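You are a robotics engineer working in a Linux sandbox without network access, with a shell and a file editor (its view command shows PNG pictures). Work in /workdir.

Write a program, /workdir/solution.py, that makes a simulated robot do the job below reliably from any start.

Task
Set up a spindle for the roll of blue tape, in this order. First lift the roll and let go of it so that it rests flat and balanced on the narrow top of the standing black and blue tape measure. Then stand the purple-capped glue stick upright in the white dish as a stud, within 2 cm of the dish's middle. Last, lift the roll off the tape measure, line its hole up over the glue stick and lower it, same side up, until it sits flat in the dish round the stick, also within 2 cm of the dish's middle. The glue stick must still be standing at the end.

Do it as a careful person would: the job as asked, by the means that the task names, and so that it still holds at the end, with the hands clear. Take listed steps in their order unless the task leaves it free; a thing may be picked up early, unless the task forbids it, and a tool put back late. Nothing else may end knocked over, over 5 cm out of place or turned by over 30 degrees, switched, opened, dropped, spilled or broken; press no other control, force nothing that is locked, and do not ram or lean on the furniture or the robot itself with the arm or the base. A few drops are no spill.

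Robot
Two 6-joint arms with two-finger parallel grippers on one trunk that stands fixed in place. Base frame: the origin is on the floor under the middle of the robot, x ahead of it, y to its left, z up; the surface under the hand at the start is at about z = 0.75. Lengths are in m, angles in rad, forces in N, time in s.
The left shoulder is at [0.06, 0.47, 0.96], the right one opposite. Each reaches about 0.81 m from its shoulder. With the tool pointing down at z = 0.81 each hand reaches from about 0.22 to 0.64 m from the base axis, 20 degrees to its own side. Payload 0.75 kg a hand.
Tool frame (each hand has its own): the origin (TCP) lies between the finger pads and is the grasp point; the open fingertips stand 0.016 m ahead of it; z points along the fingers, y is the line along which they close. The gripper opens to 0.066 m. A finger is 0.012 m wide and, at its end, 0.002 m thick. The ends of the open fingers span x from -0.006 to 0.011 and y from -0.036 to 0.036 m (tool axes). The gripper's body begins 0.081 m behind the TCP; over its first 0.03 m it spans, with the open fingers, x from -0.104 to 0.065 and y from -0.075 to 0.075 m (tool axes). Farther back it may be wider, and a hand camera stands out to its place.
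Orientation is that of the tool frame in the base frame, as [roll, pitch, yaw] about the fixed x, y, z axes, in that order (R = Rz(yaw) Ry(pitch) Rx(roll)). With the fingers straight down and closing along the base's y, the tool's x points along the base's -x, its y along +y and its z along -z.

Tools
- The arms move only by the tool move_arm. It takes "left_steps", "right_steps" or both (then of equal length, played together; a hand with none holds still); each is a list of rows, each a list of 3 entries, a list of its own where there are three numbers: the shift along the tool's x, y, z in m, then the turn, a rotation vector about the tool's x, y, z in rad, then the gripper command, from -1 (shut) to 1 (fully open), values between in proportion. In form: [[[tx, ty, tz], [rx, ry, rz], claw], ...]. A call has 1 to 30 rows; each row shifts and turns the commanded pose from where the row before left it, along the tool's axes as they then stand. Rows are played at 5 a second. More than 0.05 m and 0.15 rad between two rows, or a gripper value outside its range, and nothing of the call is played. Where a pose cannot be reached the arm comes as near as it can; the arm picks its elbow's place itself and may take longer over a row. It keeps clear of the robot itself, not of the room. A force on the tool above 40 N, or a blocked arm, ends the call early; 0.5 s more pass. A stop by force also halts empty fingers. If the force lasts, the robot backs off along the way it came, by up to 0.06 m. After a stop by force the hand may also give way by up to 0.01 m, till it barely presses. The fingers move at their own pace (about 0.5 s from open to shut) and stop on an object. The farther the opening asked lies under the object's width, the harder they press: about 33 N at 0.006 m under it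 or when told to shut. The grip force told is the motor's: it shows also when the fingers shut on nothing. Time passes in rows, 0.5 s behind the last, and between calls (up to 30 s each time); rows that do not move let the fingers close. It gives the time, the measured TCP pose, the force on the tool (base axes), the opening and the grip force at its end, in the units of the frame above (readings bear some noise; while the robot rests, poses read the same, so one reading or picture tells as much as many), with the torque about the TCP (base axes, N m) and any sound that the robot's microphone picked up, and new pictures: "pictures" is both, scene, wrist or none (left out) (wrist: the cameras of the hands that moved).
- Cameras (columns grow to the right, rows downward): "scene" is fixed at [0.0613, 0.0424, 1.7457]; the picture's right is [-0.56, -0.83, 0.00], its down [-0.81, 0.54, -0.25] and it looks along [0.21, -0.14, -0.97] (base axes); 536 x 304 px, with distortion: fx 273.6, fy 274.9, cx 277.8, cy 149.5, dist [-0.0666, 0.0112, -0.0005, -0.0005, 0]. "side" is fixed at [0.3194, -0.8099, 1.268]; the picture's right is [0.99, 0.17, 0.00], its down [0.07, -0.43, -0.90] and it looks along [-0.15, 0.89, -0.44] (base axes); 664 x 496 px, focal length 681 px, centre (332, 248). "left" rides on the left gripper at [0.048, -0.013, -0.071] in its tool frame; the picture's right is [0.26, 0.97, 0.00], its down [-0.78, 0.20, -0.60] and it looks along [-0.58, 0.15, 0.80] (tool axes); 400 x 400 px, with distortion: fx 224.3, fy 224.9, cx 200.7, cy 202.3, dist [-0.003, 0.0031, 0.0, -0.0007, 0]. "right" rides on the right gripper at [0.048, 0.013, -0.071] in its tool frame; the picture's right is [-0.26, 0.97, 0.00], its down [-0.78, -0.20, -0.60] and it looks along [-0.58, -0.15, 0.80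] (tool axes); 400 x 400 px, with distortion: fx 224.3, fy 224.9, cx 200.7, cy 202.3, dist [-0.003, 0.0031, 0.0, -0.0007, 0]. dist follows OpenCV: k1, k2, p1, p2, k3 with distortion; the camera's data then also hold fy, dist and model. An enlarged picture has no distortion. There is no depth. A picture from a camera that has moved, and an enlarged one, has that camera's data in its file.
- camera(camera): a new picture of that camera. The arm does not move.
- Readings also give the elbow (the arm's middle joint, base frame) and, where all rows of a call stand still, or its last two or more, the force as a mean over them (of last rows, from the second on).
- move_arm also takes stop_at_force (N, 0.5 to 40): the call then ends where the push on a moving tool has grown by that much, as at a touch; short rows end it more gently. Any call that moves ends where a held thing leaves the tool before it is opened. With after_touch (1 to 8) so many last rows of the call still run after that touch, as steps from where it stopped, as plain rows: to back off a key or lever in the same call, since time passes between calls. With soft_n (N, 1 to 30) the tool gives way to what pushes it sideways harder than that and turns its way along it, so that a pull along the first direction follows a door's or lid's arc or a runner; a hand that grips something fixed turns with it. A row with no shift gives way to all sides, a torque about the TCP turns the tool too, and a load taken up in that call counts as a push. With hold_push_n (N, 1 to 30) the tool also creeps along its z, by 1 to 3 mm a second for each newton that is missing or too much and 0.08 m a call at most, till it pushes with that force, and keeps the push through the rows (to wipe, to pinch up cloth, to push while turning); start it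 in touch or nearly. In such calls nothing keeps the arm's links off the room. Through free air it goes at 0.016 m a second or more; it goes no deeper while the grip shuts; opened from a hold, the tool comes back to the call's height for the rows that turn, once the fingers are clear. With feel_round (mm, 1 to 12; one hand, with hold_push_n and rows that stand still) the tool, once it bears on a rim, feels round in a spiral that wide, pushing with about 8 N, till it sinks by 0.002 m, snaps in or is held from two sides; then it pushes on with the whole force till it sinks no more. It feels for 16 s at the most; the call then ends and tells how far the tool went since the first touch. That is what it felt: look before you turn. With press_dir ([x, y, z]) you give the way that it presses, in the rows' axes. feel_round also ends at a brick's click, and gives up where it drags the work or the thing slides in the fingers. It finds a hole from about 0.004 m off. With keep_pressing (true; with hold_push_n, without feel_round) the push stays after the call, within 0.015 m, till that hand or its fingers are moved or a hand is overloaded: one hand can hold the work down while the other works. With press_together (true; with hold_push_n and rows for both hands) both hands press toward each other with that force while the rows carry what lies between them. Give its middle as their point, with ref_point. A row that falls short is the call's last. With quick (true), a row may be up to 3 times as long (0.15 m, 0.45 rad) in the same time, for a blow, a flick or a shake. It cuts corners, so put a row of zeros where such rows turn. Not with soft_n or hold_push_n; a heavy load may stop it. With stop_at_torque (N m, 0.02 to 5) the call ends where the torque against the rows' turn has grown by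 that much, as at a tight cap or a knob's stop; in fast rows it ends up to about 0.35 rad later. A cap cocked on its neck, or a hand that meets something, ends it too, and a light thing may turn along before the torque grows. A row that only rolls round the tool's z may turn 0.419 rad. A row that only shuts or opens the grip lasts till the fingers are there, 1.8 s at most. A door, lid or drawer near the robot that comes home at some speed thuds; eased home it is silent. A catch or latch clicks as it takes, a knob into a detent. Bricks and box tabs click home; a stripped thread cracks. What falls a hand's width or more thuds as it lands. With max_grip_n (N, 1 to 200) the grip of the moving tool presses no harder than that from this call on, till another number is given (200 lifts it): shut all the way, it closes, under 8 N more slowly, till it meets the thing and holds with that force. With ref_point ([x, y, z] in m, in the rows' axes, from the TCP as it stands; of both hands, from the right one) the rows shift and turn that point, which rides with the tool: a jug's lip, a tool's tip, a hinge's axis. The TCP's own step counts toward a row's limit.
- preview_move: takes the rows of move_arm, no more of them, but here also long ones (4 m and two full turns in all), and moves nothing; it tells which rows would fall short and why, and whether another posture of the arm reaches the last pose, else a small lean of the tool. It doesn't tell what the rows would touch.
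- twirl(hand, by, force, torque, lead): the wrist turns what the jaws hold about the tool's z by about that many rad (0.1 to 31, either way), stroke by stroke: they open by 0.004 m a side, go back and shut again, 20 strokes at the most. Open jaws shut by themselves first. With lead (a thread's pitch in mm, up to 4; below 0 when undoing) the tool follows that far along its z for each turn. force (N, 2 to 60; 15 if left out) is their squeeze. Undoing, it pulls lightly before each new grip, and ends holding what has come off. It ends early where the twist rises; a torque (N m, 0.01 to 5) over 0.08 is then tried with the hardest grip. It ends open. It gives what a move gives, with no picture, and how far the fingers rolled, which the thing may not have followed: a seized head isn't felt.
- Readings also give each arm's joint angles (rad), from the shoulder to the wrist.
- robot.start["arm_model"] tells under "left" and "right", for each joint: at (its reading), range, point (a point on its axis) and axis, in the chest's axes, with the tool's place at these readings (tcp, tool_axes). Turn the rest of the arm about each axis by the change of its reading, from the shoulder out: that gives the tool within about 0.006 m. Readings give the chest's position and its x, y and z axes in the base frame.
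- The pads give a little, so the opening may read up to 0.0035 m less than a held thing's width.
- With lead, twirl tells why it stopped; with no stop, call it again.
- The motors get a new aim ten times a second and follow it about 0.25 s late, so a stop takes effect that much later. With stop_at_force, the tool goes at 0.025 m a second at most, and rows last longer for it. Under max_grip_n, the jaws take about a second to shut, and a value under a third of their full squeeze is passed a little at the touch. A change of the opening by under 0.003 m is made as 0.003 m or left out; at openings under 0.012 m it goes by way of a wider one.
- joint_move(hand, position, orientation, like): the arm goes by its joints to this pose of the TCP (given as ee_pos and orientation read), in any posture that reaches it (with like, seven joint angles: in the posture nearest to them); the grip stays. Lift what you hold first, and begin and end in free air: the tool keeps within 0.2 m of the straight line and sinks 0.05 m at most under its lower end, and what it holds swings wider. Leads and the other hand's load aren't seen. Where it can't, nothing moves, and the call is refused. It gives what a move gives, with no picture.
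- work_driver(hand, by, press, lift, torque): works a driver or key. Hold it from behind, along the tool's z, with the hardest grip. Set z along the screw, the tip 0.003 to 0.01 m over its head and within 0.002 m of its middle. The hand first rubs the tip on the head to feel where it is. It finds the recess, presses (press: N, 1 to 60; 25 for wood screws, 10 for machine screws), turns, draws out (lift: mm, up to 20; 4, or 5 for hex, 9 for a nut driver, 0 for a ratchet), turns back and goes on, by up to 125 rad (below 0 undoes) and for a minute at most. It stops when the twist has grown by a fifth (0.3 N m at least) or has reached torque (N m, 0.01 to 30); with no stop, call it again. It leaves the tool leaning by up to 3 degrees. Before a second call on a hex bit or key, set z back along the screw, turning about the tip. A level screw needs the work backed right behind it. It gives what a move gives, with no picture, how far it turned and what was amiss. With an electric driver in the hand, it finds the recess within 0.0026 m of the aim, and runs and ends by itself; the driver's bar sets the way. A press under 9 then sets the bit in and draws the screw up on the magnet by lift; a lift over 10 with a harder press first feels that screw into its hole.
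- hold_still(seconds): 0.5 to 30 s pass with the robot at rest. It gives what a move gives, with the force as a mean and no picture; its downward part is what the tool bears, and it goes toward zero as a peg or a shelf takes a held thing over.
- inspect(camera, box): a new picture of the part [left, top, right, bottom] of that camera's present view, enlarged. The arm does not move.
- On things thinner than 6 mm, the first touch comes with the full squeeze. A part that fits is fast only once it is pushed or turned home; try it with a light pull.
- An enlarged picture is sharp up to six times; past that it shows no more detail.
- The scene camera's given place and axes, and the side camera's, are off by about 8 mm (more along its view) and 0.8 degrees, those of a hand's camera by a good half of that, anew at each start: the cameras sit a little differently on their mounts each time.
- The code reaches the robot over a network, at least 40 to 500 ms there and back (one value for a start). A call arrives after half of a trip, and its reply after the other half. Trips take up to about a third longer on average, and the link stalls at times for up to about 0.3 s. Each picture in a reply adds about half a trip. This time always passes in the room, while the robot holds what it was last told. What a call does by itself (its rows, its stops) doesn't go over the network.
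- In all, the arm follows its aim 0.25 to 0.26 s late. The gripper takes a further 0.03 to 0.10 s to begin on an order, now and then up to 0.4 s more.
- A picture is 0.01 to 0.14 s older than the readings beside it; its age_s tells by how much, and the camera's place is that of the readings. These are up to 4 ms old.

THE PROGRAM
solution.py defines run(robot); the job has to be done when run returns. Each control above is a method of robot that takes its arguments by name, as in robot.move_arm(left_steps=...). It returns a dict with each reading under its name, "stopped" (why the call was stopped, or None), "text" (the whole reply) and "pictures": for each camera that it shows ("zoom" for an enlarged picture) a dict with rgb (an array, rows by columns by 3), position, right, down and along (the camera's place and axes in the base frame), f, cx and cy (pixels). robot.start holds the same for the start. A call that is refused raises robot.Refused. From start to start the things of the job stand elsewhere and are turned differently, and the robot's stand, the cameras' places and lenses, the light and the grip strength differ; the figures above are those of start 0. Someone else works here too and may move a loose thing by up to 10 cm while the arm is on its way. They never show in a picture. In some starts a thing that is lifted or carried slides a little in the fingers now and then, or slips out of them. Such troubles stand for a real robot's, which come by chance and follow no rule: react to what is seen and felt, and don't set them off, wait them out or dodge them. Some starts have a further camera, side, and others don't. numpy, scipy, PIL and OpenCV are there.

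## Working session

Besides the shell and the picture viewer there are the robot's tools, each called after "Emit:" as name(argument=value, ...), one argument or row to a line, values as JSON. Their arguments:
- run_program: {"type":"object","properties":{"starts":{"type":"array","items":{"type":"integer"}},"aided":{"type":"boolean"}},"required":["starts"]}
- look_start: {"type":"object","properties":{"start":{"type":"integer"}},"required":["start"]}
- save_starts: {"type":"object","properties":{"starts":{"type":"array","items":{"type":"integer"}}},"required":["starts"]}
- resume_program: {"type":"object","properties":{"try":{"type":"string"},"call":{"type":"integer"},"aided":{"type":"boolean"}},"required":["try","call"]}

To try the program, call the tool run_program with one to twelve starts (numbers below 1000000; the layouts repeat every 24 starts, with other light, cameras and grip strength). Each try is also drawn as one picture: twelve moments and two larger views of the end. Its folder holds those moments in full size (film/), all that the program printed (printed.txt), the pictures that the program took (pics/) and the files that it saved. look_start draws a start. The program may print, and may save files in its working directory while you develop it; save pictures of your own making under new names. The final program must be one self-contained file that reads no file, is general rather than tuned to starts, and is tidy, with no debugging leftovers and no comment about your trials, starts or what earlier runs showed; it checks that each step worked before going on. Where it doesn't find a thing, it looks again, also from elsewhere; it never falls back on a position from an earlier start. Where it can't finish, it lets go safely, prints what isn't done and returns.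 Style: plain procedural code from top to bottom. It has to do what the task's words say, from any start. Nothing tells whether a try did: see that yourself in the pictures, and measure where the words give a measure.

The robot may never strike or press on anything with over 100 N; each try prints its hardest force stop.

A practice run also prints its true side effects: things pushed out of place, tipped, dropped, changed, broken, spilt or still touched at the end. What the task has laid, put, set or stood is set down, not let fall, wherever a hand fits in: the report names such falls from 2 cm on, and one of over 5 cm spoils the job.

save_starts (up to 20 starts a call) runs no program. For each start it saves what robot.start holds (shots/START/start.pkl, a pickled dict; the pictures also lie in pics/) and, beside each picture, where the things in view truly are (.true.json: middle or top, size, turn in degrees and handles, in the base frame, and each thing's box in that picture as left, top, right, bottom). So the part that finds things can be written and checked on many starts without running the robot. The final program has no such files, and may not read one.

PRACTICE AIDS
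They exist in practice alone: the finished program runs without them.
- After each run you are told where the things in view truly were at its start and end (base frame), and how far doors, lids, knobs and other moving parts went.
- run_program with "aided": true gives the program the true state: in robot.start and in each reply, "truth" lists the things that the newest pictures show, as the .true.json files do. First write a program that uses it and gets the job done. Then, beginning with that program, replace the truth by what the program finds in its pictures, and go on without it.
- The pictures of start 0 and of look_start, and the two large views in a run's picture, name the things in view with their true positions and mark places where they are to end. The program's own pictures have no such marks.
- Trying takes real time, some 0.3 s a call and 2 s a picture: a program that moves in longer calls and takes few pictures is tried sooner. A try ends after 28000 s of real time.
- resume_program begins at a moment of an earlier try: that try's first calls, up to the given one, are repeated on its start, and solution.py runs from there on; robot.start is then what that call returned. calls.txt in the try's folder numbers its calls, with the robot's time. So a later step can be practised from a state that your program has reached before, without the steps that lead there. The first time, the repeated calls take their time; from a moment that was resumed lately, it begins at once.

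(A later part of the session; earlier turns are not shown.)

```bash
cd /workdir; cat src/a_see.py
```

```text
"""Set up a spindle: the roll onto the tape measure, the glue stick into the dish, the roll over the stick.

Things are found by colour and measured by fitting their known outlines to the pictures. The hand cameras
also measure the bend (how far the true hand lies from its readings) and how a thing sits in the fingers.
Poses are 4 x 4 matrices. A belief is (bend, pose of a thing, covariance of the two).
"""
import cv2
import numpy as np
from scipy.ndimage import gaussian_filter1d
from scipy.spatial.distance import cdist
from scipy.spatial.transform import Rotation

ROLL, MEASURE, STICK, DISH = 'roll', 'tape measure', 'glue stick', 'dish'
TABLE = 0.75
DISH_FLOOR = TABLE + 0.0075
MEASURE_TOP = TABLE + 0.0665
STEPS = ((ROLL, MEASURE), (STICK, DISH), (ROLL, STICK))
HALF_HEIGHT = {ROLL: 0.0095, MEASURE: 0.033, STICK: 0.0485, DISH: 0.012}
WIDTH = {ROLL: 0.061, STICK: 0.024}
SHOULDER = {'left': np.array([0.06, 0.47, 0.96]), 'right': np.array([0.06, -0.47, 0.96])}
WRIST = 0.2  # from the wrist's middle to the grasp point
PLATFORM_EDGE = (0.18, 0.832)  # x and z of the edge of the robot's own platform, which the arm keeps clear of
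GOOD_FIT = 0.55
UP = np.array([0.0, 0.0, 1.0])
EYE = np.eye(4)
inv, norm = np.linalg.inv, np.linalg.norm


# ---------------------------------------------------------------- geometry

def frame(position=(0, 0, 0), turn=(0, 0, 0)):
    pose = np.zeros(np.shape(turn)[:-1] + (4, 4)) + EYE
    pose[..., :3, :3] = Rotation.from_rotvec(turn).as_matrix()
    pose[..., :3, 3] = position
    return pose


def nudged(pose, change):
    """The pose shifted by change[:3] and turned by change[3:] about its own origin."""
    result = frame(turn=change[..., 3:]) @ pose
    result[..., :3, 3] = pose[:3, 3] + change[..., :3]
    return result


def raised(pose, height):
    return frame(height * UP) @ pose


def carried(pose, points):
    return points @ pose[..., :3, :3].swapaxes(-1, -2) + pose[..., None, :3, 3]


def tilt(pose):
    return np.degrees(np.arccos(np.clip(pose[2, 2], -1, 1)))


def apart(a, b):
    return norm(a[:2, 3] - b[:2, 3])


def grid(*axes):
    return np.stack(np.meshgrid(*axes, indexing='ij'), -1).reshape(-1, len(axes))


def spread(bend=(0, 0), shift=(0, 0, 0), turn=(0, 0, 0)):
    """A belief's covariance from the bend's shift and turn and the thing's shifts and turns (mm and degrees)."""
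    deviation = np.r_[np.repeat(bend, 3), shift, turn] * np.tile(np.repeat([0.001, np.pi / 180], 3), 2)
    return np.diag(deviation ** 2 + 1e-12)


# ---------------------------------------------------------------- shapes
# A shape lists convex parts from back to front: (corner points, colour, sign, side). The sign is 1 where the
# colour lies inside the part's outline, -1 where it lies outside, and 0 for a part that only hides others.
# A part with a side shows only from that direction; a part with no colour is left out of the search.

def lathe(*rings, corners=48):
    """A round body from (radius, height) pairs in mm."""
    angle = np.arange(corners) * 2 * np.pi / corners
    return np.concatenate([np.c_[r * np.cos(angle), r * np.sin(angle), np.full(corners, z)] for r, z in rings]) / 1000


def measure_shape():
    """The tape measure: an arched case, a blue disc on each side and a blue slider on its +x shoulder."""
    angle = np.arange(0, 201, 8)
    radius = np.interp(angle, range(0, 201, 20), [35.5, 34.4, 35, 33.9, 32.6, 31.4, 31.2, 32.7, 33, 32.8, 35.7])
    arch = np.c_[radius * np.cos(np.radians(angle)) - 1.7, radius * np.sin(np.radians(angle))]
    profile = np.r_[arch, [(-35.1, -28.7), (-33.3, -33), (32.7, -33), (35.9, -25.7)]]
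    case = np.concatenate([np.insert(profile, 1, y, axis=1) for y in (-15.3, 15.3)]) / 1000
    shape = [(case, 'dark', 1, None)]
    for side in (-1, 1):
        disc = carried(frame((-0.0019, 0, 0), (-side * np.pi / 2, 0, 0)), lathe((26.7, 15.3), (26.1, 18.4)))
        shape.append((disc, None, 1, np.array([0, side, 0])))
    oval = 1000 * lathe((1, 0), corners=24)
    oval = np.sign(oval) * abs(oval) ** 0.7
    slider = np.r_[oval * (9.2, 7.1, 0), oval * (8.7, 8, 0) + 2.6 * UP] / 1000
    shoulder = frame((0.0214, 0, 0.0263), (0, 0.68, 0))
    return shape + [(carried(shoulder, slider), 'blue', 1, shoulder[:3, 2])]


def finger(side, gap, *depths):
    """Cross-sections of a finger at these depths behind its tip, in the tool frame."""
    tip = np.array([(6, 0, 16), (-4, 0, 16), (6, 1.6, 16), (-4, 1.6, 16)]) / 1000
    taper = np.array([(8.8, 2.9, -30), (-10.4, 2.9, -30), (5.7, 13.9, -30), (-10.4, 13.9, -30)]) / 30
    return (np.concatenate([tip + taper * depth for depth in depths]) + (0, gap / 2, 0)) * (1, side, 1)


CAP = ((8.9, 48.5), (11.4, 47), (12.4, 45.2), (12.5, 42), (12.4, 10.2))
SHAPES = {
    ROLL: [(lathe((31, -9.5), (31, 9.5)), None, 1, None), (lathe((31, 9.5)), 'blue', 1, None),
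           (lathe((20.4, 9.5)), 'blue', -1, None)],
    MEASURE: measure_shape(),
    STICK: [(lathe(*CAP, (12.45, -48.5)), None, 0, None), (lathe(*CAP), 'purple', 1, None)],
    DISH: [(lathe((54.2, 12), (55, 10.7), (53.8, 9.1), (41.8, -5), (35, -12)), 'white', 1, None)],
}
FALLEN_STICK = [(SHAPES[STICK][0][0], 'white', 1, None), SHAPES[STICK][1]]


def fallen(pose):
    return tilt(pose) > 45


def shape_of(name, pose):
    return FALLEN_STICK if name == STICK and fallen(pose) else SHAPES[name]


def body(name, pose):
    return carried(pose, SHAPES[name][0][0])


# ---------------------------------------------------------------- pictures
# A view is a picture with its camera at base @ bend @ mount, and a mask of the pixels that nothing known hides.

def project(view, points):
    return view['f'] * points[..., :2] / np.maximum(points[..., 2:], 0.005) + (view['cx'] - 0.5, view['cy'] - 0.5)


def sample(image, pixels):
    pixels = pixels.astype(np.float32)
    return cv2.remap(image, pixels[..., 0], pixels[..., 1], cv2.INTER_LINEAR)


def warmth(rgb):
    """High on the wooden table, about zero on white and black, negative on blue and purple."""
    return np.log((rgb[..., 0] + 8) / (rgb[..., 2] + 8))


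def colour_map(rgb, colour):
    """How well each pixel has the named colour, from 0 to 1."""
    def ramp(value, none, full):
        return np.clip((value - none) / (full - none), 0, 1)

    red, green, blue = np.log(rgb + 8).transpose(2, 0, 1)
    if colour == 'blue':
        return ramp(blue - red, 0, 0.5) * ramp(green - red, -0.15, 0.1)
    if colour == 'purple':
        return ramp(np.minimum(red, blue) - green, 0.05, 0.3)
    shade = ramp(rgb.mean(2), 35, 90) if colour == 'white' else ramp(rgb.mean(2), 220, 120)
    return ramp(red - blue, 0.8, 0.35) * shade


def camera_pose(picture):
    axes = np.column_stack([picture['right'], picture['down'], picture['along']])
    return frame(picture['position'], Rotation.from_matrix(axes).as_rotvec())


def to_camera(view, bend):
    return inv(view['base'] @ bend @ view['mount'])


def silhouette(view, points):
    hull = cv2.convexHull(np.round(project(view, points)).astype(np.int32))
    return cv2.fillConvexPoly(np.zeros_like(view['free']), hull, 1)


def without(free, mask, margin):
    return free & (1 - cv2.dilate(mask, np.ones((2 * margin + 1,) * 2, np.uint8)))


def cover(view, name, seen):
    """Mark what a thing hides; `seen` is its pose before the camera."""
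    mask = silhouette(view, body(name, seen))
    if name == ROLL:
        rims = [silhouette(view, carried(seen, lathe((17, z)))) for z in (-9.5, 9.5)]
        mask &= 1 - (rims[0] & rims[1])
    view['free'] = without(view['free'], mask, 4)


# ---------------------------------------------------------------- finding and measuring

def likeness(view, shape, seen):
    """For many poses before the camera: how well the parts' colours end at their outlines."""
    angle = np.arange(12) * np.pi / 6
    ways = np.c_[np.cos(angle), np.sin(angle)]
    margin = (0.003 * view['f'] / np.maximum(seen[:, 2, 3], 0.05) + 0.7)[:, None, None] * ways
    total = np.ones(len(seen))
    for points, colour, sign, _ in shape:
        if colour:
            image = colour_map(view['rgb'], colour)
            pixels = project(view, carried(seen, points[::1 + len(points) // 40]))
            rim = np.take_along_axis(pixels, (pixels @ ways.T).argmax(1)[..., None], 1)
            contrast = sample(image, rim - margin) - sample(image, rim + margin)
            total *= np.maximum(sign * (contrast * sample(view['free'], rim)).mean(1), 0)
    return total


def candidates(view, bend, shape, rests, spots):
    """The three likeliest poses of a shape that lies in one of the given ways at one of the given spots."""
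    points, colour = shape[-1][:2]
    world = to_camera(view, bend)
    size = norm(points.std(0)) * view['f'] / max(world[2] @ (*spots.mean(0), TABLE, 1), 0.1)
    hint = cv2.GaussianBlur(colour_map(view['rgb'], colour) * view['free'], (0, 0), 0.7 * size)
    poses, scores = [], []
    for rest in rests:
        trial = np.repeat(rest[None], len(spots), 0)
        trial[:, :2, 3] = spots
        trial = trial[sample(hint, project(view, carried(world @ trial, points.mean(0)[None])))[:, 0] > 0.08]
        if len(trial):
            poses.extend(trial)
            scores.extend(likeness(view, shape, world @ trial))
    best = []
    for i in np.argsort(scores)[::-1]:
        if len(best) == 3 or scores[i] < 0.03:
            break
        if all(apart(poses[i], pose) > 0.015 for pose in best):
            best.append(poses[i])
    return best


def outline(view, seen, points, spacing):
    """Evenly spread points on a convex part's outline, with their outward normals in the picture."""
    pixels = project(view, carried(seen, points))
    hull = cv2.convexHull(pixels.astype(np.float32), returnPoints=False)[:, 0]
    hull = np.r_[hull, hull[0]]
    sides = np.diff(pixels[hull], axis=0)
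    length = norm(sides, axis=1) + 1e-9
    way = np.r_[0, np.cumsum(length)]
    spots = np.linspace(0, way[-1], int(np.clip(way[-1] / spacing, 12, 300)), endpoint=False)
    i = np.searchsorted(way, spots, 'right') - 1
    share = ((spots - way[i]) / length[i])[:, None]
    return points[hull[i]] * (1 - share) + points[hull[i + 1]] * share, sides[i, ::-1] * (1, -1) / length[i, None]


def edge_offsets(view, pixels, normals, reach, sign):
    """How far along each normal the clearest step from cool to warm lies; nan where there is none."""
    steps = np.arange(-reach - 4, reach + 4.01, 0.5)
    lines = pixels[:, None] + normals[:, None] * steps[:, None]
    colours = sample(view['rgb'], lines)
    slope = 2 * norm(gaussian_filter1d(colours, 2, axis=1, order=1), axis=2)
    warming = 2 * sign * gaussian_filter1d(warmth(colours), 2.5, axis=1, order=1)
    score = (np.sqrt(slope) * warming * sample(view['free'], lines) / (1 + (steps / reach) ** 2))[:, 8:-8]
    rows = np.arange(len(pixels))
    near = score.argmax(1)[:, None] + np.arange(3, 14)
    best = near[rows, slope[rows[:, None], near].argmax(1)]
    before, peak, after = (slope[rows, best + i] for i in (-1, 0, 1))
    offset = steps[best] + 0.25 * (before - after) / np.minimum(before - 2 * peak + after, -1e-6)
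    return np.where((score.max(1) > 0.02) & (peak >= np.maximum(before, after)), offset, np.nan)


def match_outlines(view, shape, seen, reach, spacing):
    """The visible outline points of a shape, their normals, and the pixels of the edges found for them."""
    free, matches = view['free'], [np.zeros((0, 7))]
    for points, _, sign, side in reversed(shape):
        if sign and (side is None or side @ inv(seen)[:3, 3] > 0.25 * norm(seen[:3, 3])):
            spots, normals = outline(view, seen, points, spacing)
            pixels = project(view, carried(seen, spots))
            edges = pixels + normals * edge_offsets(view, pixels, normals, reach, sign)[:, None]
            matches.append(np.c_[spots, normals, edges][sample(free, pixels[None])[0] > 0])
        free = without(free, silhouette(view, carried(seen, points)), 2)
    return np.split(np.concatenate(matches), [3, 5], axis=1)


def fit(view, shape, belief):
    """Update a belief from a picture. Also gives the share of the visible outline that lies on edges."""
    bend, pose, covariance = belief
    prior = inv(covariance)

    def seen(change):
        return to_camera(view, nudged(bend, change[..., :6])) @ nudged(pose, change[..., 6:])

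    def refine(change, reach):
        mm = 0.001 * view['f'] / max(seen(change)[2, 3], 0.05)
        for width in np.maximum(reach * mm * np.array([1, 0.8, 0.5, 0.3, 0.2, 0.1]), 3):
            spots, normals, edges = match_outlines(view, shape, seen(change), width, 1.5 * mm)
            visible, found = len(spots), ~np.isnan(edges[:, 0])
            if found.sum() < 12:
                return belief, 0.0
            for _ in range(3):
                trials = seen(change + 1e-6 * np.eye(13, 12, -1))
                misses = ((project(view, carried(trials, spots)) - edges) * normals).sum(2)[:, found]
                miss, slopes = misses[0], (misses[1:] - misses[0]) / 1e-6
                weight = 1 / (1 + (4 * miss / width) ** 2) / (mm + 1) ** 2
                information = slopes * weight @ slopes.T + prior
                change = change - np.linalg.solve(information, slopes @ (weight * miss) + prior @ change)
        share = (abs(miss) < 0.3 * mm + 0.5).sum() / max(visible, 35)
        return (nudged(bend, change[:6]), nudged(pose, change[6:]), inv(information)), share

    guesses = np.random.default_rng(0).normal(size=(4000, 12)) @ np.linalg.cholesky(covariance).T
    likeliest = guesses[likeness(view, shape, seen(guesses)).argmax()]
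    results = [refine(np.zeros(12), 1.5), refine(np.zeros(12), 6), refine(likeliest, 3)]
    return max(results, key=lambda result: result[1])
```

```bash
cd /workdir; cat src/b_act.py
```

```text
# ---------------------------------------------------------------- moving
# The arm lags behind its commands, so every move is reckoned from the latest reading.

def tool(w, hand):
    reading = w['reading']
    return frame(reading[f'{hand}_ee_pos'], Rotation.from_euler('xyz', reading[f'{hand}_orientation']).as_rotvec())


def holding(w, hand):
    return w['held'] is not None and w['hand'] == hand


def feel_grasp(w, hand):
    name = w['held']
    if holding(w, hand) and abs(w['reading'][f'{hand}_finger_gap'] - WIDTH[name]) > 0.008:
        w['held'] = None
        raise RuntimeError(f'the {name} is not in the fingers')


def move(w, hand, goal, pace=0.025):
    """Command the difference between the goal and the reading. Gives what is still left of it."""
    now = tool(w, hand)
    shift = goal[:3, 3] - now[:3, 3]
    turn = Rotation.from_matrix(now[:3, :3].T @ goal[:3, :3]).as_rotvec()
    count = min(30, 1 + int(max(norm(shift) / pace, norm(turn) / 0.1)))
    rows = [[(shift @ (now @ frame(turn=turn * i / count))[:3, :3] / count).tolist(), (turn / count).tolist(),
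             w['claw'][hand]] for i in range(count)]
    w['reading'] = w['robot'].move_arm(**{f'{hand}_steps': rows})
    feel_grasp(w, hand)
    return goal[:3, 3] - tool(w, hand)[:3, 3]


def creep(w, hand, goal, drop, pull):
    """One step down that also takes up a share of the sideways miss, the outward part of it by the wrist alone.
    False if it meets more than the joints' friction, which is learnt from the steps that go freely."""
    now = tool(w, hand)
    miss = pull * (goal - now)[:3, 3] * (1, 1, 0)
    outward = frame(turn=bearing(hand, now) * UP)[:3, 0]
    swing = np.cross(outward, UP) * (miss @ outward) / WRIST
    short = -move(w, hand, nudged(now, np.r_[miss - drop * UP, swing]), pace=0.006)[2]
    push = w['reading'][f'{hand}_wrist_force'][2]
    if drop > 0.003 and short < 0.25 * drop:
        w['friction'].append(push)
    return push < max(np.percentile(w['friction'], 75), w['friction'][-1]) + 3.5


def height_over(w, hand, goal):
    return tool(w, hand)[2, 3] - goal[2, 3]


def set_claw(w, hand, claw):
    w['claw'][hand] = claw
    w['reading'] = w['robot'].move_arm(**{f'{hand}_steps': [[[0, 0, 0], [0, 0, 0], claw]] * 3})
    return w['reading'][f'{hand}_finger_gap']


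def safe_level(w, hand, pose):
    """The pose, raised if need be so that the hand and its load clear everything on the table."""
    points = np.r_[HAND, body(w['held'], w['grasp'])] if holding(w, hand) else HAND
    return raised(pose, max(0, TABLE + 0.125 - carried(pose, points)[:, 2].min()))


def rise(w, hand):
    """Go straight up to the safe level, in short steps while the joints' friction turns round."""
    start = tool(w, hand)
    height = safe_level(w, hand, start)[2, 3] - start[2, 3]
    for _ in range(25):
        risen = height_over(w, hand, start)
        if risen > height - 0.008:
            return
        move(w, hand, raised(start, min(height, risen + np.clip(risen, 0.004, 0.02))), pace=0.01)
    raise RuntimeError(f'the {hand} arm does not rise')


def bearing(hand, pose):
    """The direction from a hand's shoulder to a pose."""
    return np.arctan2(*(pose[:2, 3] - SHOULDER[hand][:2])[::-1])


def twist(hand, pose):
    """How far a tool pose is turned on the wrist."""
    return np.angle(complex(pose[1, 1], -pose[0, 1]) / np.exp(1j * bearing(hand, pose)))


def wrist(pose):
    return pose[:3, 3] - WRIST * pose[:3, 2]


def within_reach(hand, pose):
    """The pose, drawn toward the shoulder if need be."""
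    arm = wrist(pose) - SHOULDER[hand]
    beyond = max(0, 1 - np.sqrt(0.6 ** 2 - arm[2] ** 2) / norm(arm[:2]))
    return frame(-beyond * arm * (1, 1, 0)) @ pose


def travel(w, hand, goal):
    """Go to a pose at or above the safe level; a long turn goes by way of the straight wrist."""
    rise(w, hand)
    now, way = tool(w, hand), [goal]
    if abs(twist(hand, goal) - twist(hand, now)) > 1.8:
        way = [nudged(pose, np.r_[0, 0, 0, -twist(hand, pose) * UP]) for pose in (now, goal)] + way
    for pose in way:
        pose = within_reach(hand, safe_level(w, hand, pose))
        for _ in range(4):
            if norm(move(w, hand, pose)) < 0.02:
                break
        else:
            raise RuntimeError(f'the {hand} arm does not get where it should')


def park_others(w, busy=None):
    for hand, shoulder in SHOULDER.items():
        goal = frame((0.3, 0.5 * np.sign(shoulder[1]), 1.03), (0, np.pi, 0))
        if hand != busy and norm(tool(w, hand)[:3, 3] - goal[:3, 3]) > 0.04:
            travel(w, hand, goal)


# ---------------------------------------------------------------- looking

def snap(w, camera, points=None, margin=0.015):
    """A view without distortion: all that the camera sees, or enlarged round the given points."""
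    lens = w['robot'].start['pictures'][camera]
    on_hand = camera in SHOULDER
    view = dict(lens, base=tool(w, camera) if on_hand else camera_pose(lens), mount=w['mount'].get(camera, EYE))
    whole = np.array(lens['rgb'].shape[1::-1])
    middle = half = whole / 2
    if points is not None:
        points = carried(to_camera(view, w['bend'].get(camera, EYE)), points)
        pixels = project(view, points)
        size = np.ptp(pixels, axis=0) / 2 + margin * lens['f'] / max(points[:, 2].mean(), 0.01)
        half = half * np.clip((size / half).max(), 1 / 6, 1)
        middle = np.clip((pixels.min(0) + pixels.max(0)) / 2, half, whole - half)
    box = np.round(np.r_[middle - half, middle + half]).astype(int).tolist()
    picture = w['robot'].inspect(camera=camera, box=box)['pictures']['zoom']
    rgb = picture['rgb'].astype(np.float32)
    view.update(picture, rgb=rgb, free=np.pad(np.ones_like(rgb[2:-2, 2:-2, 0], np.uint8), 2))
    if on_hand:
        view['base'] = camera_pose(picture) @ inv(w['given mount'][camera])
        for side in (-1, 1):
            points = carried(inv(view['mount']), finger(side, w['reading'][f'{camera}_finger_gap'], 0, 0.06))
            view['free'] = without(view['free'], silhouette(view, points), 4)
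    return view


def look(w, camera, points=None, margin=0.015):
    """Like snap, with what the hand's load hides marked too."""
    view = snap(w, camera, points, margin)
    if holding(w, camera):
        cover(view, w['held'], inv(view['mount']) @ w['grasp'])
    return view


def calibrate(w, hand):
    """Find the hand camera's true place on the hand from the fingertips in its picture."""
    for claw, lean in ((1, 0), (0.2, 0), (1, -0.25), (0.2, -0.25), (1, 0.25), (0.2, 0.25)):
        move(w, hand, frame(tool(w, hand)[:3, 3], (0, np.pi - lean, 0)))
        gap = set_claw(w, hand, claw)
        shape = [(finger(side, gap, 0, 0.02), 'dark', 1, None) for side in (-1, 1)]
        shape += [(finger(side, gap, 0.018, 0.05), None, 0, None) for side in (-1, 1)]
        view = snap(w, hand, carried(tool(w, hand), np.r_[shape[0][0], shape[1][0]]), 0.008)
        view.update(base=EYE, free=np.ones_like(view['free']))
        belief, share = fit(view, shape, (EYE, EYE, spread(shift=(10, 10, 10))))
        if share > 0.85:
            w['mount'][hand] = inv(belief[1]) @ w['given mount'][hand]
            set_claw(w, hand, 1)
            return
    raise RuntimeError(f'the {hand} fingertips cannot be made out')


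def resting_poses(name):
    """The ways in which a thing may lie, in groups: upright first, then fallen."""
    turns = np.arange(0, 2 * np.pi, 0.3)
    if name == MEASURE:
        return [[frame((TABLE + HALF_HEIGHT[name]) * UP, turn * UP) for turn in turns]]
    floors = {ROLL: (TABLE, MEASURE_TOP), STICK: (TABLE,), DISH: (TABLE,)}[name]
    groups = [[frame((floor + HALF_HEIGHT[name]) * UP) for floor in floors]]
    if name == STICK:
        lying = frame((TABLE + WIDTH[name] / 2) * UP, (0, np.pi / 2, 0))
        groups.append([frame(turn=turn * UP) @ lying for turn in turns])
    return groups


def first_belief(w, camera, name, pose):
    bend = w['bend'].get(camera, EYE)
    doubt = (8, 0.8) if camera not in SHOULDER else (8, 2.5) if bend is EYE else (6, 1.5)
    if name in WIDTH and DISH in w['pose'] and apart(pose, w['pose'][DISH]) < 0.03 and pose[2, 3] < MEASURE_TOP:
        pose = raised(pose, DISH_FLOOR - TABLE)
    lean = 2 if pose[2, 3] > MEASURE_TOP else 0.3
    return bend, pose, spread(doubt, (10, 10, 0.5), (lean, lean, 10 if name == MEASURE or fallen(pose) else 0))


def search(w, camera, view, name, spots):
    """Look for a thing in a view and check the candidates in enlarged ones. Gives a belief, or None."""
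    bend, best, best_share = w['bend'].get(camera, EYE), None, GOOD_FIT - 0.04
    for rests in resting_poses(name):
        shape = shape_of(name, rests[0])
        for rough in candidates(view, bend, shape, rests, spots) if best_share < 0.85 else ():
            close = look(w, camera, body(name, rough), 0.03)
            near = rough[:2, 3] + grid(*[np.arange(-0.04, 0.041, 0.003)] * 2)
            for pose in candidates(close, bend, shape, rests, near):
                belief, share = fit(close, shape, first_belief(w, camera, name, pose))
                if share > best_share + 0.04:
                    best, best_share = belief, share
            if best:
                w['pose'][name] = best[1]
                break
    return best


def survey(w):
    """Find all things that lie on the table: from the fixed cameras, and what these miss from the hands."""
    spots = grid(np.arange(0.15, 0.65, 0.005), np.arange(-0.65, 0.65, 0.005))
    missing = [name for name in (DISH, STICK, ROLL, MEASURE) if name != w['held']]
    lookouts = [(camera, None) for camera in ('scene', 'side') if camera in w['robot'].start['pictures']]
    lookouts += [(hand, side * y) for y in (0.1, 0.35) for hand, side in (('left', 1), ('right', -1))]
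    for camera, y in lookouts:
        park_others(w, camera)
        if camera in SHOULDER:
            travel(w, camera, frame((0.28, y, 1.03), (0, np.pi + 0.25, 0)))
        view = look(w, camera)
        if camera == 'scene':
            w['overview'] = view
        for name in list(missing):
            roll_on_top = ROLL not in missing + [w['held']] and w['pose'][ROLL][2, 3] > MEASURE_TOP
            if name == MEASURE and name in w['pose'] and roll_on_top:
                w['pose'][name][:2, 3] = w['pose'][ROLL][:2, 3]
            elif not search(w, camera, view, name, spots):
                continue
            missing.remove(name)
            if name == ROLL:
                cover(view, name, to_camera(view, w['bend'].get(camera, EYE)) @ w['pose'][name])
        if not missing:
            return
    raise RuntimeError(f'the {missing[0]} is not to be found')


def locate(w, hand, name):
    """Find a thing near its last known place with the hand camera. Gives a belief, or None."""
    spots = w['pose'][name][:2, 3] + grid(*[np.arange(-0.14, 0.14, 0.004)] * 2)
    belief = search(w, hand, look(w, hand), name, spots)
    if belief:
        w['bend'][hand], w['looked from'] = belief[0], tool(w, hand)
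    return belief


def follow(w, hand, name, belief):
    """Update a belief from where the hand is now, if the picture shows the thing. Also gives the fit's share."""
    bend, pose, covariance = belief
    way = norm(tool(w, hand)[:3, 3] - w['looked from'][:3, 3])
    belief = bend, pose, covariance + spread((0.5 + 10 * way, 0.15 + 3 * way))
    better, share = fit(look(w, hand, body(name, pose)), shape_of(name, pose), belief)
    if share > GOOD_FIT:
        belief = better
    w['bend'][hand], w['pose'][name], w['looked from'] = belief[0], belief[1], tool(w, hand)
    return belief, share


def check_grasp(w, hand):
    """Measure how the held thing sits in the fingers. False if the picture does not show it clearly."""
    name = w['held']
    view = snap(w, hand, body(name, tool(w, hand) @ w['bend'][hand] @ w['grasp']), 0.01)
    belief, share = fit(dict(view, base=EYE), SHAPES[name], (EYE, w['grasp'], spread(shift=(4, 0.5, 4), turn=(1, 8, 0))))
    if share > GOOD_FIT:
        w['grasp'] = belief[1]
    return share > GOOD_FIT


def confirm(w, hand, names, place):
    """Measure the things that should now stand one round the other at this place."""
    poses = {name: frame(np.r_[(place - w['pose'][name])[:2, 3], 0]) @ w['pose'][name] for name in names}
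    view = snap(w, hand, np.concatenate([body(name, pose) for name, pose in poses.items()]))
    for name, pose in poses.items():
        belief, share = fit(view, SHAPES[name], (w['bend'][hand], pose, spread((1, 0.3), (6, 6, 3), (4, 4, 0))))
        if share < GOOD_FIT:
            raise RuntimeError(f'the {name} is not where it should be')
        w['pose'][name] = belief[1]
        cover(view, name, to_camera(view, belief[0]) @ belief[1])


# ---------------------------------------------------------------- planning

HAND = np.concatenate([finger(side, 0.066, *np.arange(0, 0.09, 0.01)) for side in (-1, 1)] + [
    grid(np.linspace(-0.104, 0.065, 12), np.linspace(-0.075, 0.075, 11), [-0.081]),
    grid([0.03, 0.05, 0.07], np.linspace(-0.035, 0.035, 5), [-0.06])])


def planned_grasp(name, lean):
    """How a thing is to sit in the fingers so that they lean outward by `lean` when it is upright."""
    along = 0.0035 if name == ROLL else 0.015 if lean > np.pi / 4 else 0
    return frame((0.001, 0, 0.01), (0, np.pi + lean, 0)) @ frame(-along * UP)


def tool_for(place, heading, grasp):
    """The tool pose that holds a thing with its middle at the place and its axis along the place's."""
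    pose = frame(turn=heading * UP) @ frame(turn=(0, np.pi, 0))
    axis = pose[:3, :3] @ grasp[:3, 2]
    turn = np.cross(axis, place[:3, 2])
    pose = frame(turn=turn * np.arctan2(norm(turn), axis @ place[:3, 2]) / max(norm(turn), 1e-9)) @ pose
    pose[:3, 3] = place[:3, 3] - pose[:3, :3] @ grasp[:3, 3]
    return pose


def best_heading(w, hand, name, grasp, place):
    """The cost and the heading of the easiest way for a hand to hold a thing at this place."""
    others = [body(other, pose)[::2] for other, pose in w['pose'].items()
              if other not in (name, w['held']) and apart(pose, place) > 0.025]
    obstacles = np.concatenate(others + [[(0, 0, 0)]])
    headings = bearing(hand, place) + np.radians(np.arange(-90, 91, 10))
    options = []
    for heading in [np.arctan2(place[1, 2], place[0, 2])] if fallen(place) else headings:
        pose = tool_for(place, heading, grasp)
        stretch = [norm(wrist(pose) + height * UP - SHOULDER[hand]) for height in (0, TABLE + 0.19 - pose[2, 3])]
        strain = np.interp(stretch, (0, 0.2, 0.22, 0.55, 0.58, 2), (40, 1, 0, 0, 0.9, 300)).max()
        points = carried(pose, HAND)
        room = np.maximum(cdist(points[:, :2], obstacles[:, :2]), points[:, 2:] - obstacles[:, 2]).min()
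        off_platform = (points[:, ::2] - PLATFORM_EDGE).max(1).min()
        crowding = 150 * max(0, 0.02 - room) + 300 * max(0, 0.008 - off_platform)
        options.append((abs(twist(hand, pose)) + strain + crowding, heading))
    return min(options)


def best_plan(w, name, target):
    """The cost, hand and grasp for carrying a thing to the target in one go."""
    options = []
    for hand in SHOULDER:
        for lean in np.radians((60, 65, 70) if fallen(w['pose'][name]) else np.arange(0, 26, 5)):
            grasp = planned_grasp(name, lean)
            cost = sum(best_heading(w, hand, name, grasp, place)[0] for place in (w['pose'][name], target))
            options.append((cost + 2 * lean, hand, grasp))
    return min(options, key=lambda option: option[0])


def relay_spot(w, name):
    """A bare place on the table that both hands reach."""
    view = w['overview']
    spots = grid(np.arange(0.27, 0.45, 0.02), np.arange(-0.12, 0.13, 0.02), [TABLE])
    patch = lathe(*[(radius, 0) for radius in range(5, 56, 5)])
    wood = sample(warmth(view['rgb']), project(view, carried(to_camera(view, EYE), spots[:, None] + patch)))
    clutter = np.median(wood) - np.percentile(wood, 1, axis=1)
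    room = cdist(spots[:, :2], [pose[:2, 3] for other, pose in w['pose'].items() if other != name]).min(1)
    stretch = cdist(spots[:, :2], [shoulder[:2] for shoulder in SHOULDER.values()]).max(1)
    cost = 3 * np.maximum(clutter, 0.3) + 20 * np.maximum(0.15 - room, 0) + 10 * np.maximum(stretch - 0.54, 0)
    return frame(spots[cost.argmin()] + HALF_HEIGHT[name] * UP)


def seat(w, name, base):
    """Where a thing is to rest on its base. The roll lies level a little toward the tape measure's slider."""
    pose = w['pose'][base]
    if base == MEASURE:
        return frame((*pose[:2, 3] + 0.003 * pose[:2, 0], MEASURE_TOP + HALF_HEIGHT[name]))
    return frame((*pose[:2, 3], DISH_FLOOR + HALF_HEIGHT[name]))


def in_place(w, name, base):
    pose, place = w['pose'][name], seat(w, name, base)
    return w['held'] != name and apart(pose, place) < 0.014 and abs(pose - place)[2, 3] < 0.011 and tilt(pose) < 7


def progress(w):
    """How many of the steps the things' places bear out."""
    if not in_place(w, STICK, DISH):
        return int(in_place(w, ROLL, MEASURE))
    return 3 if in_place(w, ROLL, STICK) and in_place(w, ROLL, DISH) else 2


# ---------------------------------------------------------------- handling

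def sink(w, hand, goal, height):
    """Go down through free air to this height over the goal."""
    for _ in range(12):
        left = height_over(w, hand, goal) - height
        if left < 0.003:
            return
        if norm(move(w, hand, raised(goal, height + max(0, left - 0.02)), pace=0.01)) > 0.03:
            break
    raise RuntimeError(f'the {hand} arm does not get where it should')


def line_up(w, hand, goal, entry):
    """Sink in short steps till the hand is right over the goal, staying above the height `entry`."""
    for _ in range(10):
        miss = (goal - tool(w, hand))[:2, 3]
        if norm(miss) < 0.0015 and abs(miss @ goal[:2, 1]) < 0.0006:
            return
        if height_over(w, hand, goal) < entry + 0.004:
            break
        creep(w, hand, goal, 0.0015, pull=0.8)
    if norm(miss) > 0.003 or abs(miss @ goal[:2, 1]) > 0.0013:
        raise RuntimeError('the hand does not line up')


def lower(w, hand, goal, pull, beyond=0.0):
    """Creep down to the goal, or that far beyond it. False if the hand meets something before."""
    aim = height_over(w, hand, goal)
    while (height := height_over(w, hand, goal)) > 0.001 - beyond:
        drop = min(height + beyond, 0.012 if height > 0.018 else 0.0035)
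        aim -= drop
        if aim < height - 0.045 or not creep(w, hand, goal, drop, pull):
            return False
    return True


def approach(w, name, target):
    """Bring the best hand for the carry over a thing, wherever it now lies. Gives hand, grasp and belief."""
    for _ in range(3):
        expected = w['pose'][name]
        cost, hand, grasp = best_plan(w, name, target)
        if cost > 3:
            cost, hand, grasp = best_plan(w, name, relay_spot(w, name))
        print(f'{name} by {hand} cost {cost:.2f} lean {180 - tilt(grasp):.0f}')
        park_others(w, hand)
        heading = best_heading(w, hand, name, grasp, expected)[1]
        travel(w, hand, raised(tool_for(expected, heading, grasp), 0.125))
        belief = locate(w, hand, name)
        if not belief:
            break
        if apart(belief[1], expected) < 0.035 and belief[1][:3, 2] @ expected[:3, 2] > 0.8:
            return hand, grasp, belief
    raise RuntimeError(f'the {name} is not where it was')


def pick(w, name, target):
    hand, grasp, belief = approach(w, name, target)
    heading = best_heading(w, hand, name, grasp, belief[1])[1]
    entry = 0.055 if name == STICK and not fallen(belief[1]) else 0.016

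    def goal():
        return tool_for(w['pose'][name], heading, grasp) @ inv(w['bend'][hand])

    for height in (0.04, 0.018):
        sink(w, hand, goal(), entry + height)
        belief, share = follow(w, hand, name, belief)
        if share < GOOD_FIT:
            raise RuntimeError(f'the {name} is not where it was')
    line_up(w, hand, goal(), entry)
    if not lower(w, hand, goal(), pull=0.3):
        raise RuntimeError(f'the fingers do not pass the {name}')
    set_claw(w, hand, -1)
    w['held'], w['hand'], w['grasp'] = name, hand, inv(tool(w, hand) @ belief[0]) @ belief[1]
    feel_grasp(w, hand)
    check_grasp(w, hand)
    rise(w, hand)
    check_grasp(w, hand)


def viewpoint(w, hand, pose, point, side):
    """The tool pose, shifted so that its camera sees the point to one side of the load."""
    camera = pose @ w['bend'][hand] @ w['mount'][hand]
    ray = camera[:3, :3] @ (side, -0.4, 1)
    return frame(point - camera[:3, 3] - ray * (point[2] - camera[2, 3]) / ray[2]) @ pose


def put(w, base):
    """Set the held thing down on its base, or with no base on a relay spot."""
    name, hand = w['held'], w['hand']
    place = seat(w, name, base) if base else relay_spot(w, name)
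    heading = best_heading(w, hand, name, w['grasp'], place)[1]
    entry = 2 * HALF_HEIGHT[STICK] if base == STICK else 0.002
    belief = None

    def goal():
        return tool_for(seat(w, name, base) if base else place, heading, w['grasp']) @ inv(w['bend'][hand])

    for side in np.array([-1, 1]) * (0.5 if name == ROLL else 0.2) if base else ():
        sight = carried(w['pose'][base], SHAPES[base][1 if base == STICK else 0][0]).mean(0)
        travel(w, hand, viewpoint(w, hand, safe_level(w, hand, raised(goal(), entry + 0.06)), sight, side))
        check_grasp(w, hand)
        belief = follow(w, hand, base, belief)[0] if belief else locate(w, hand, base)
        if belief and (apart(belief[1], place) > 0.035 or fallen(belief[1])):
            raise RuntimeError(f'the {base} has moved')
    if base and not belief:
        raise RuntimeError(f'the {base} is not where it was')
    travel(w, hand, raised(goal(), entry + 0.06))
    sightings = 0
    for height in (0.035, 0.018):
        sink(w, hand, goal(), entry + height)
        check_grasp(w, hand)
        if base:
            belief, share = follow(w, hand, base, belief)
            sightings += share > GOOD_FIT
    if base and not sightings:
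        print('NO NEAR SIGHTING')
    line_up(w, hand, goal(), entry)
    if lower(w, hand, goal(), pull=0.4, beyond=0.012) or height_over(w, hand, goal()) > 0.009:
        raise RuntimeError(f'the {name} does not come to rest where it should')
    creep(w, hand, goal(), -0.004, pull=0)
    print(f'touch at {1000 * height_over(w, hand, goal()):.1f}')
    w['pose'][name] = tool(w, hand) @ w['bend'][hand] @ w['grasp']
    w['held'] = None
    set_claw(w, hand, 1)
    rise(w, hand)
    confirm(w, hand, {DISH: (STICK, DISH), STICK: (STICK, ROLL, DISH)}.get(base, (name,)), w['pose'][name])
    print(f"{name} put on {base}: off {1000 * (w['pose'][name] - (seat(w, name, base) if base else place))[:3, 3]} mm, tilt {tilt(w['pose'][name]):.1f}")


def transfer(w, name, base):
    """Carry a thing to its base, or to a relay spot if the hand does not reach there. True if it is on its base."""
    if w['held'] is None:
        pick(w, name, seat(w, name, base))
    direct = w['held'] == name and best_heading(w, w['hand'], name, w['grasp'], seat(w, name, base))[0] < 3
    put(w, base if direct and tilt(w['grasp']) > 135 else None)
    return in_place(w, name, base)


def run(robot):
    w = dict(robot=robot, reading=robot.start, claw=dict.fromkeys(SHOULDER, 1), bend=dict.fromkeys(SHOULDER, EYE),
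             pose={}, held=None, friction=[6.0])
    w['given mount'] = {hand: inv(tool(w, hand)) @ camera_pose(robot.start['pictures'][hand]) for hand in SHOULDER}
    w['mount'] = dict(w['given mount'])
    for hand in SHOULDER:
        calibrate(w, hand)
    done, troubles = 0, 0
    while troubles < 4:
        try:
            survey(w)
            if progress(w) < done:
                print('DEMOTED', done, progress(w))
            done = min(done, progress(w))
            if done == len(STEPS):
                break
            done += transfer(w, *STEPS[done])
        except (RuntimeError, robot.Refused) as trouble:
            print(f'Trying again: {trouble}.')
            troubles += 1
            done = min(done, progress(w)) if done else 0
            for hand in SHOULDER:
                if not holding(w, hand):
                    set_claw(w, hand, 1)
    print('done', done)
```

```bash
cd /workdir; cat src/dev.py mk.sh lg.sh ed.py dv.py; ls runs | tail -20
```

```text
# ======================= development wrapper (not part of the final program)
import pickle as _pk, traceback as _tb, sys as _sys, time as _time
np.set_printoptions(precision=1, suppress=True, linewidth=200)
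_TN={ROLL:'insulating tape',MEASURE:'tape measure',STICK:'glue stick',DISH:'trinket dish'}
_D=dict(truth={},log=[],n=0,out=open('dev.txt','w'),calls=0,w=None)
def _p(*a): print(*a,file=_D['out'],flush=True)
_print=print
def print(*a,**k):
    _print(*a,**k)
    if 'file' not in k: _print('>>',*a,file=_D['out'],flush=True)
class _Spy:
    def __init__(s,r): s.r=r; s.start=r.start; s.Refused=r.Refused; s.note(r.start)
    def note(s,o):
        t=o.get('truth')
        if isinstance(t,dict): t=t.get('things')
        for x in t or []: _D['truth'][x['name']]=dict(x,call=_D['calls'])
    def __getattr__(s,k):
        def f(**a):
            _D['calls']+=1
            o=getattr(s.r,k)(**a); s.note(o)
            if o.get('stopped'): _p('   STOPPED',o['stopped'],'|',o['text'][:200].replace('\n',' '))
            elif 'sound' in o.get('text','').lower(): _p('   SOUND',[l for l in o['text'].split('\n') if 'sound' in l.lower()])
            return o
        return f
def _tr(name):
    t=_D['truth'].get(_TN.get(name))
    return '' if not t else f"T[{t['call']}] {np.array(t['centre'])*1e3} tilt {t.get('tilt')} yaw {t.get('yaw')}"
def _rv(T): return np.degrees(Rotation.from_matrix(T[:3,:3]).as_rotvec())
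_fit=fit
def _draw(view,shape,b,label):
    im=(255*(view['rgb'][...,::-1]/255)**.7).astype(np.uint8).copy()
    im[view['free']==0]=(im[view['free']==0]*.7+(40,0,0)).astype(np.uint8)
    seen=to_camera(view,b[0])@b[1];mm=.001*view['f']/max(seen[2,3],.05)
    try:
        sp,n,e=match_outlines(view,shape,seen,max(3,.5*mm),1.5*mm);u=project(view,carried(seen,sp));r=((u-e)*n).sum(1)
        for a,x in zip(u,r): cv2.circle(im,tuple(np.round(a).astype(int).tolist()),1,(0,255,0) if abs(x)<.3*mm+.5 else (0,0,255),-1)
    except Exception as ex: label+=' ERR'
    cv2.putText(im,label,(3,14),0,.5,(0,255,255),1);return im
def _note(view,shape,belief,b,q,who):
    name=next((n for n in SHAPES if SHAPES[n] is shape),STICK if shape is FALLEN_STICK else 'other');k=_D['n'];_D['n']+=1
    cv2.imwrite(f'd{k:03}.jpg',_draw(view,shape,b,f'{k} {who} {name} {q:.2f}'))
    _D['log'].append(dict(k=k,who=who,name=name,shape=shape if name=='other' or shape is FALLEN_STICK else None,view=dict(view,rgb=view['rgb'].astype(np.uint8)),prior=belief,post=b,share=q,truth=dict(_D['truth']),call=_D['calls']))
    rel=inv(view['base']@b[0])@b[1];rel0=inv(view['base']@belief[0])@belief[1]
    _p(f"  fit{k} c{_D['calls']} {who} {name} q={q:.2f} pose {b[1][:3,3]*1e3} tilt {tilt(b[1]):.1f} rel {rel[:3,3]*1e3} d {(rel-rel0)[:3,3]*1e3} bend {b[0][:3,3]*1e3} {_rv(b[0])} {_tr(name)}")
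def fit(view,shape,belief,*a,**k):
    b,q=_fit(view,shape,belief,*a,**k);who=_sys._getframe(1).f_code.co_name
    _note(view,shape,belief,b,q,who)
    return b,q
_move=move
def move(w,hand,goal,*a,**k):
    _D['w']=w;r=_move(w,hand,goal,*a,**k);T=tool(w,hand);o=goal[:2,3]-SHOULDER[hand][:2];H=frame(turn=np.arctan2(o[1],o[0])*UP)[:3,:3]
    fr=_sys._getframe(1);who=fr.f_code.co_name
    if who=='creep': who=fr.f_back.f_code.co_name;short=T[2,3]-goal[2,3];goal=fr.f_locals['goal'];who+=f' short {short*1e3:.1f}'
    _p(f"c{_D['calls']} t{w['reading']['clock']:.0f} {who} {hand[0]} at {T[:3,3]*1e3} err {H.T@(T[:3,3]-goal[:3,3])*1e3} rot {H.T@_rv(T@inv(goal))} gap {w['reading'][hand+'_finger_gap']*1e3:.1f} F {H.T@w['reading'][hand+'_wrist_force']}")
    return r
_run=run
def run(robot):
    t0=_time.process_time()
    try: _run(_Spy(robot))
    except Exception:
        _print('EXC',_tb.format_exc().strip().split('\n')[-1],[f.name for f in _tb.extract_tb(_sys.exc_info()[2])][2:]);_p(_tb.format_exc())
    finally:
        _pk.dump(_D['log'],open('fits.pkl','wb'));_print('calls',_D['calls'],'fits',_D['n'],'cpu',round(_time.process_time()-t0))
#!/bin/bash
cd /workdir; if [ "$1" = final ]; then cat src/a_see.py src/b_act.py > solution.py; else cat src/a_see.py src/b_act.py src/dev.py > solution.py; fi
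python3 -m pyflakes solution.py 2>/dev/null; python3 -c "import ast;ast.parse(open('solution.py').read())"
#!/bin/bash
# lg.sh run pattern before after [nth]
n=$(grep -n -- "$2" runs/$1/dev.txt | sed -n "${5:-1}p" | cut -d: -f1)
a=$((n-$3)); [ $a -lt 1 ] && a=1
sed -n "${a},$((n+$4))p" runs/$1/dev.txt | sed -e 's/ bend \[[^]]*\] \[[^]]*\]//' -e 's/ rel \[[^]]*\]//' -e 's/  */ /g' -e 's/\[ /[/g' | cut -c1-190
import re
def rd(f): return open('src/'+f).read()
def wr(f,s): open('src/'+f,'w').write(s)
def setfn(s,name,new):
    """replace top-level function"""
    m=re.search(r'^def '+name+r'\(.*?(?=^\S|\Z)',s,flags=re.S|re.M)
    i=s.index('def '+name+'(');
    m=re.compile(r'\n\n\n(?=\S)|\n\Z').search(s,i)
    return s[:i]+new.strip('\n')+s[m.start():] if new else s[:i]+s[m.end():]
def rep(s,a,b):
    assert s.count(a)==1,(s.count(a),a)
    return s.replace(a,b)
# offline helpers
import sys,pickle,time,glob
exec(open('src/a_see.py').read())
np.set_printoptions(precision=1,suppress=True,linewidth=200)
from mont import mont
def load(run): return pickle.load(open(f'runs/{run}/fits.pkl','rb'))
def V(l): return dict(l['view'],rgb=l['view']['rgb'].astype(np.float32))
def draw(view,shape,b,label):
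    im=(255*(view['rgb'][...,::-1]/255)**.7).astype(np.uint8).copy()
    im[view['free']==0]=(im[view['free']==0]*.7+(40,0,0)).astype(np.uint8)
    seen=to_camera(view,b[0])@b[1];mm=.001*view['f']/max(seen[2,3],.05)
    sp,n,e=match_outlines(view,shape,seen,max(3,.5*mm),1.5*mm);u=project(view,carried(seen,sp));r=((u-e)*n).sum(1)
    for a,x in zip(u,r): cv2.circle(im,tuple(np.round(a).astype(int).tolist()),1,(0,255,0) if abs(x)<.3*mm+.5 else (0,0,255),-1)
    cv2.putText(im,label,(3,30),0,.5,(0,255,255),1);return im
008_start4
008_start5
008_start7
009_start0
009_start4
009_start5
009_start7
010_start4
010_start5
011_start1
011_start2
011_start4
011_start5
012_start2
013_start1
013_start2
013_start3
013_start6
013_start8
013_start9
```

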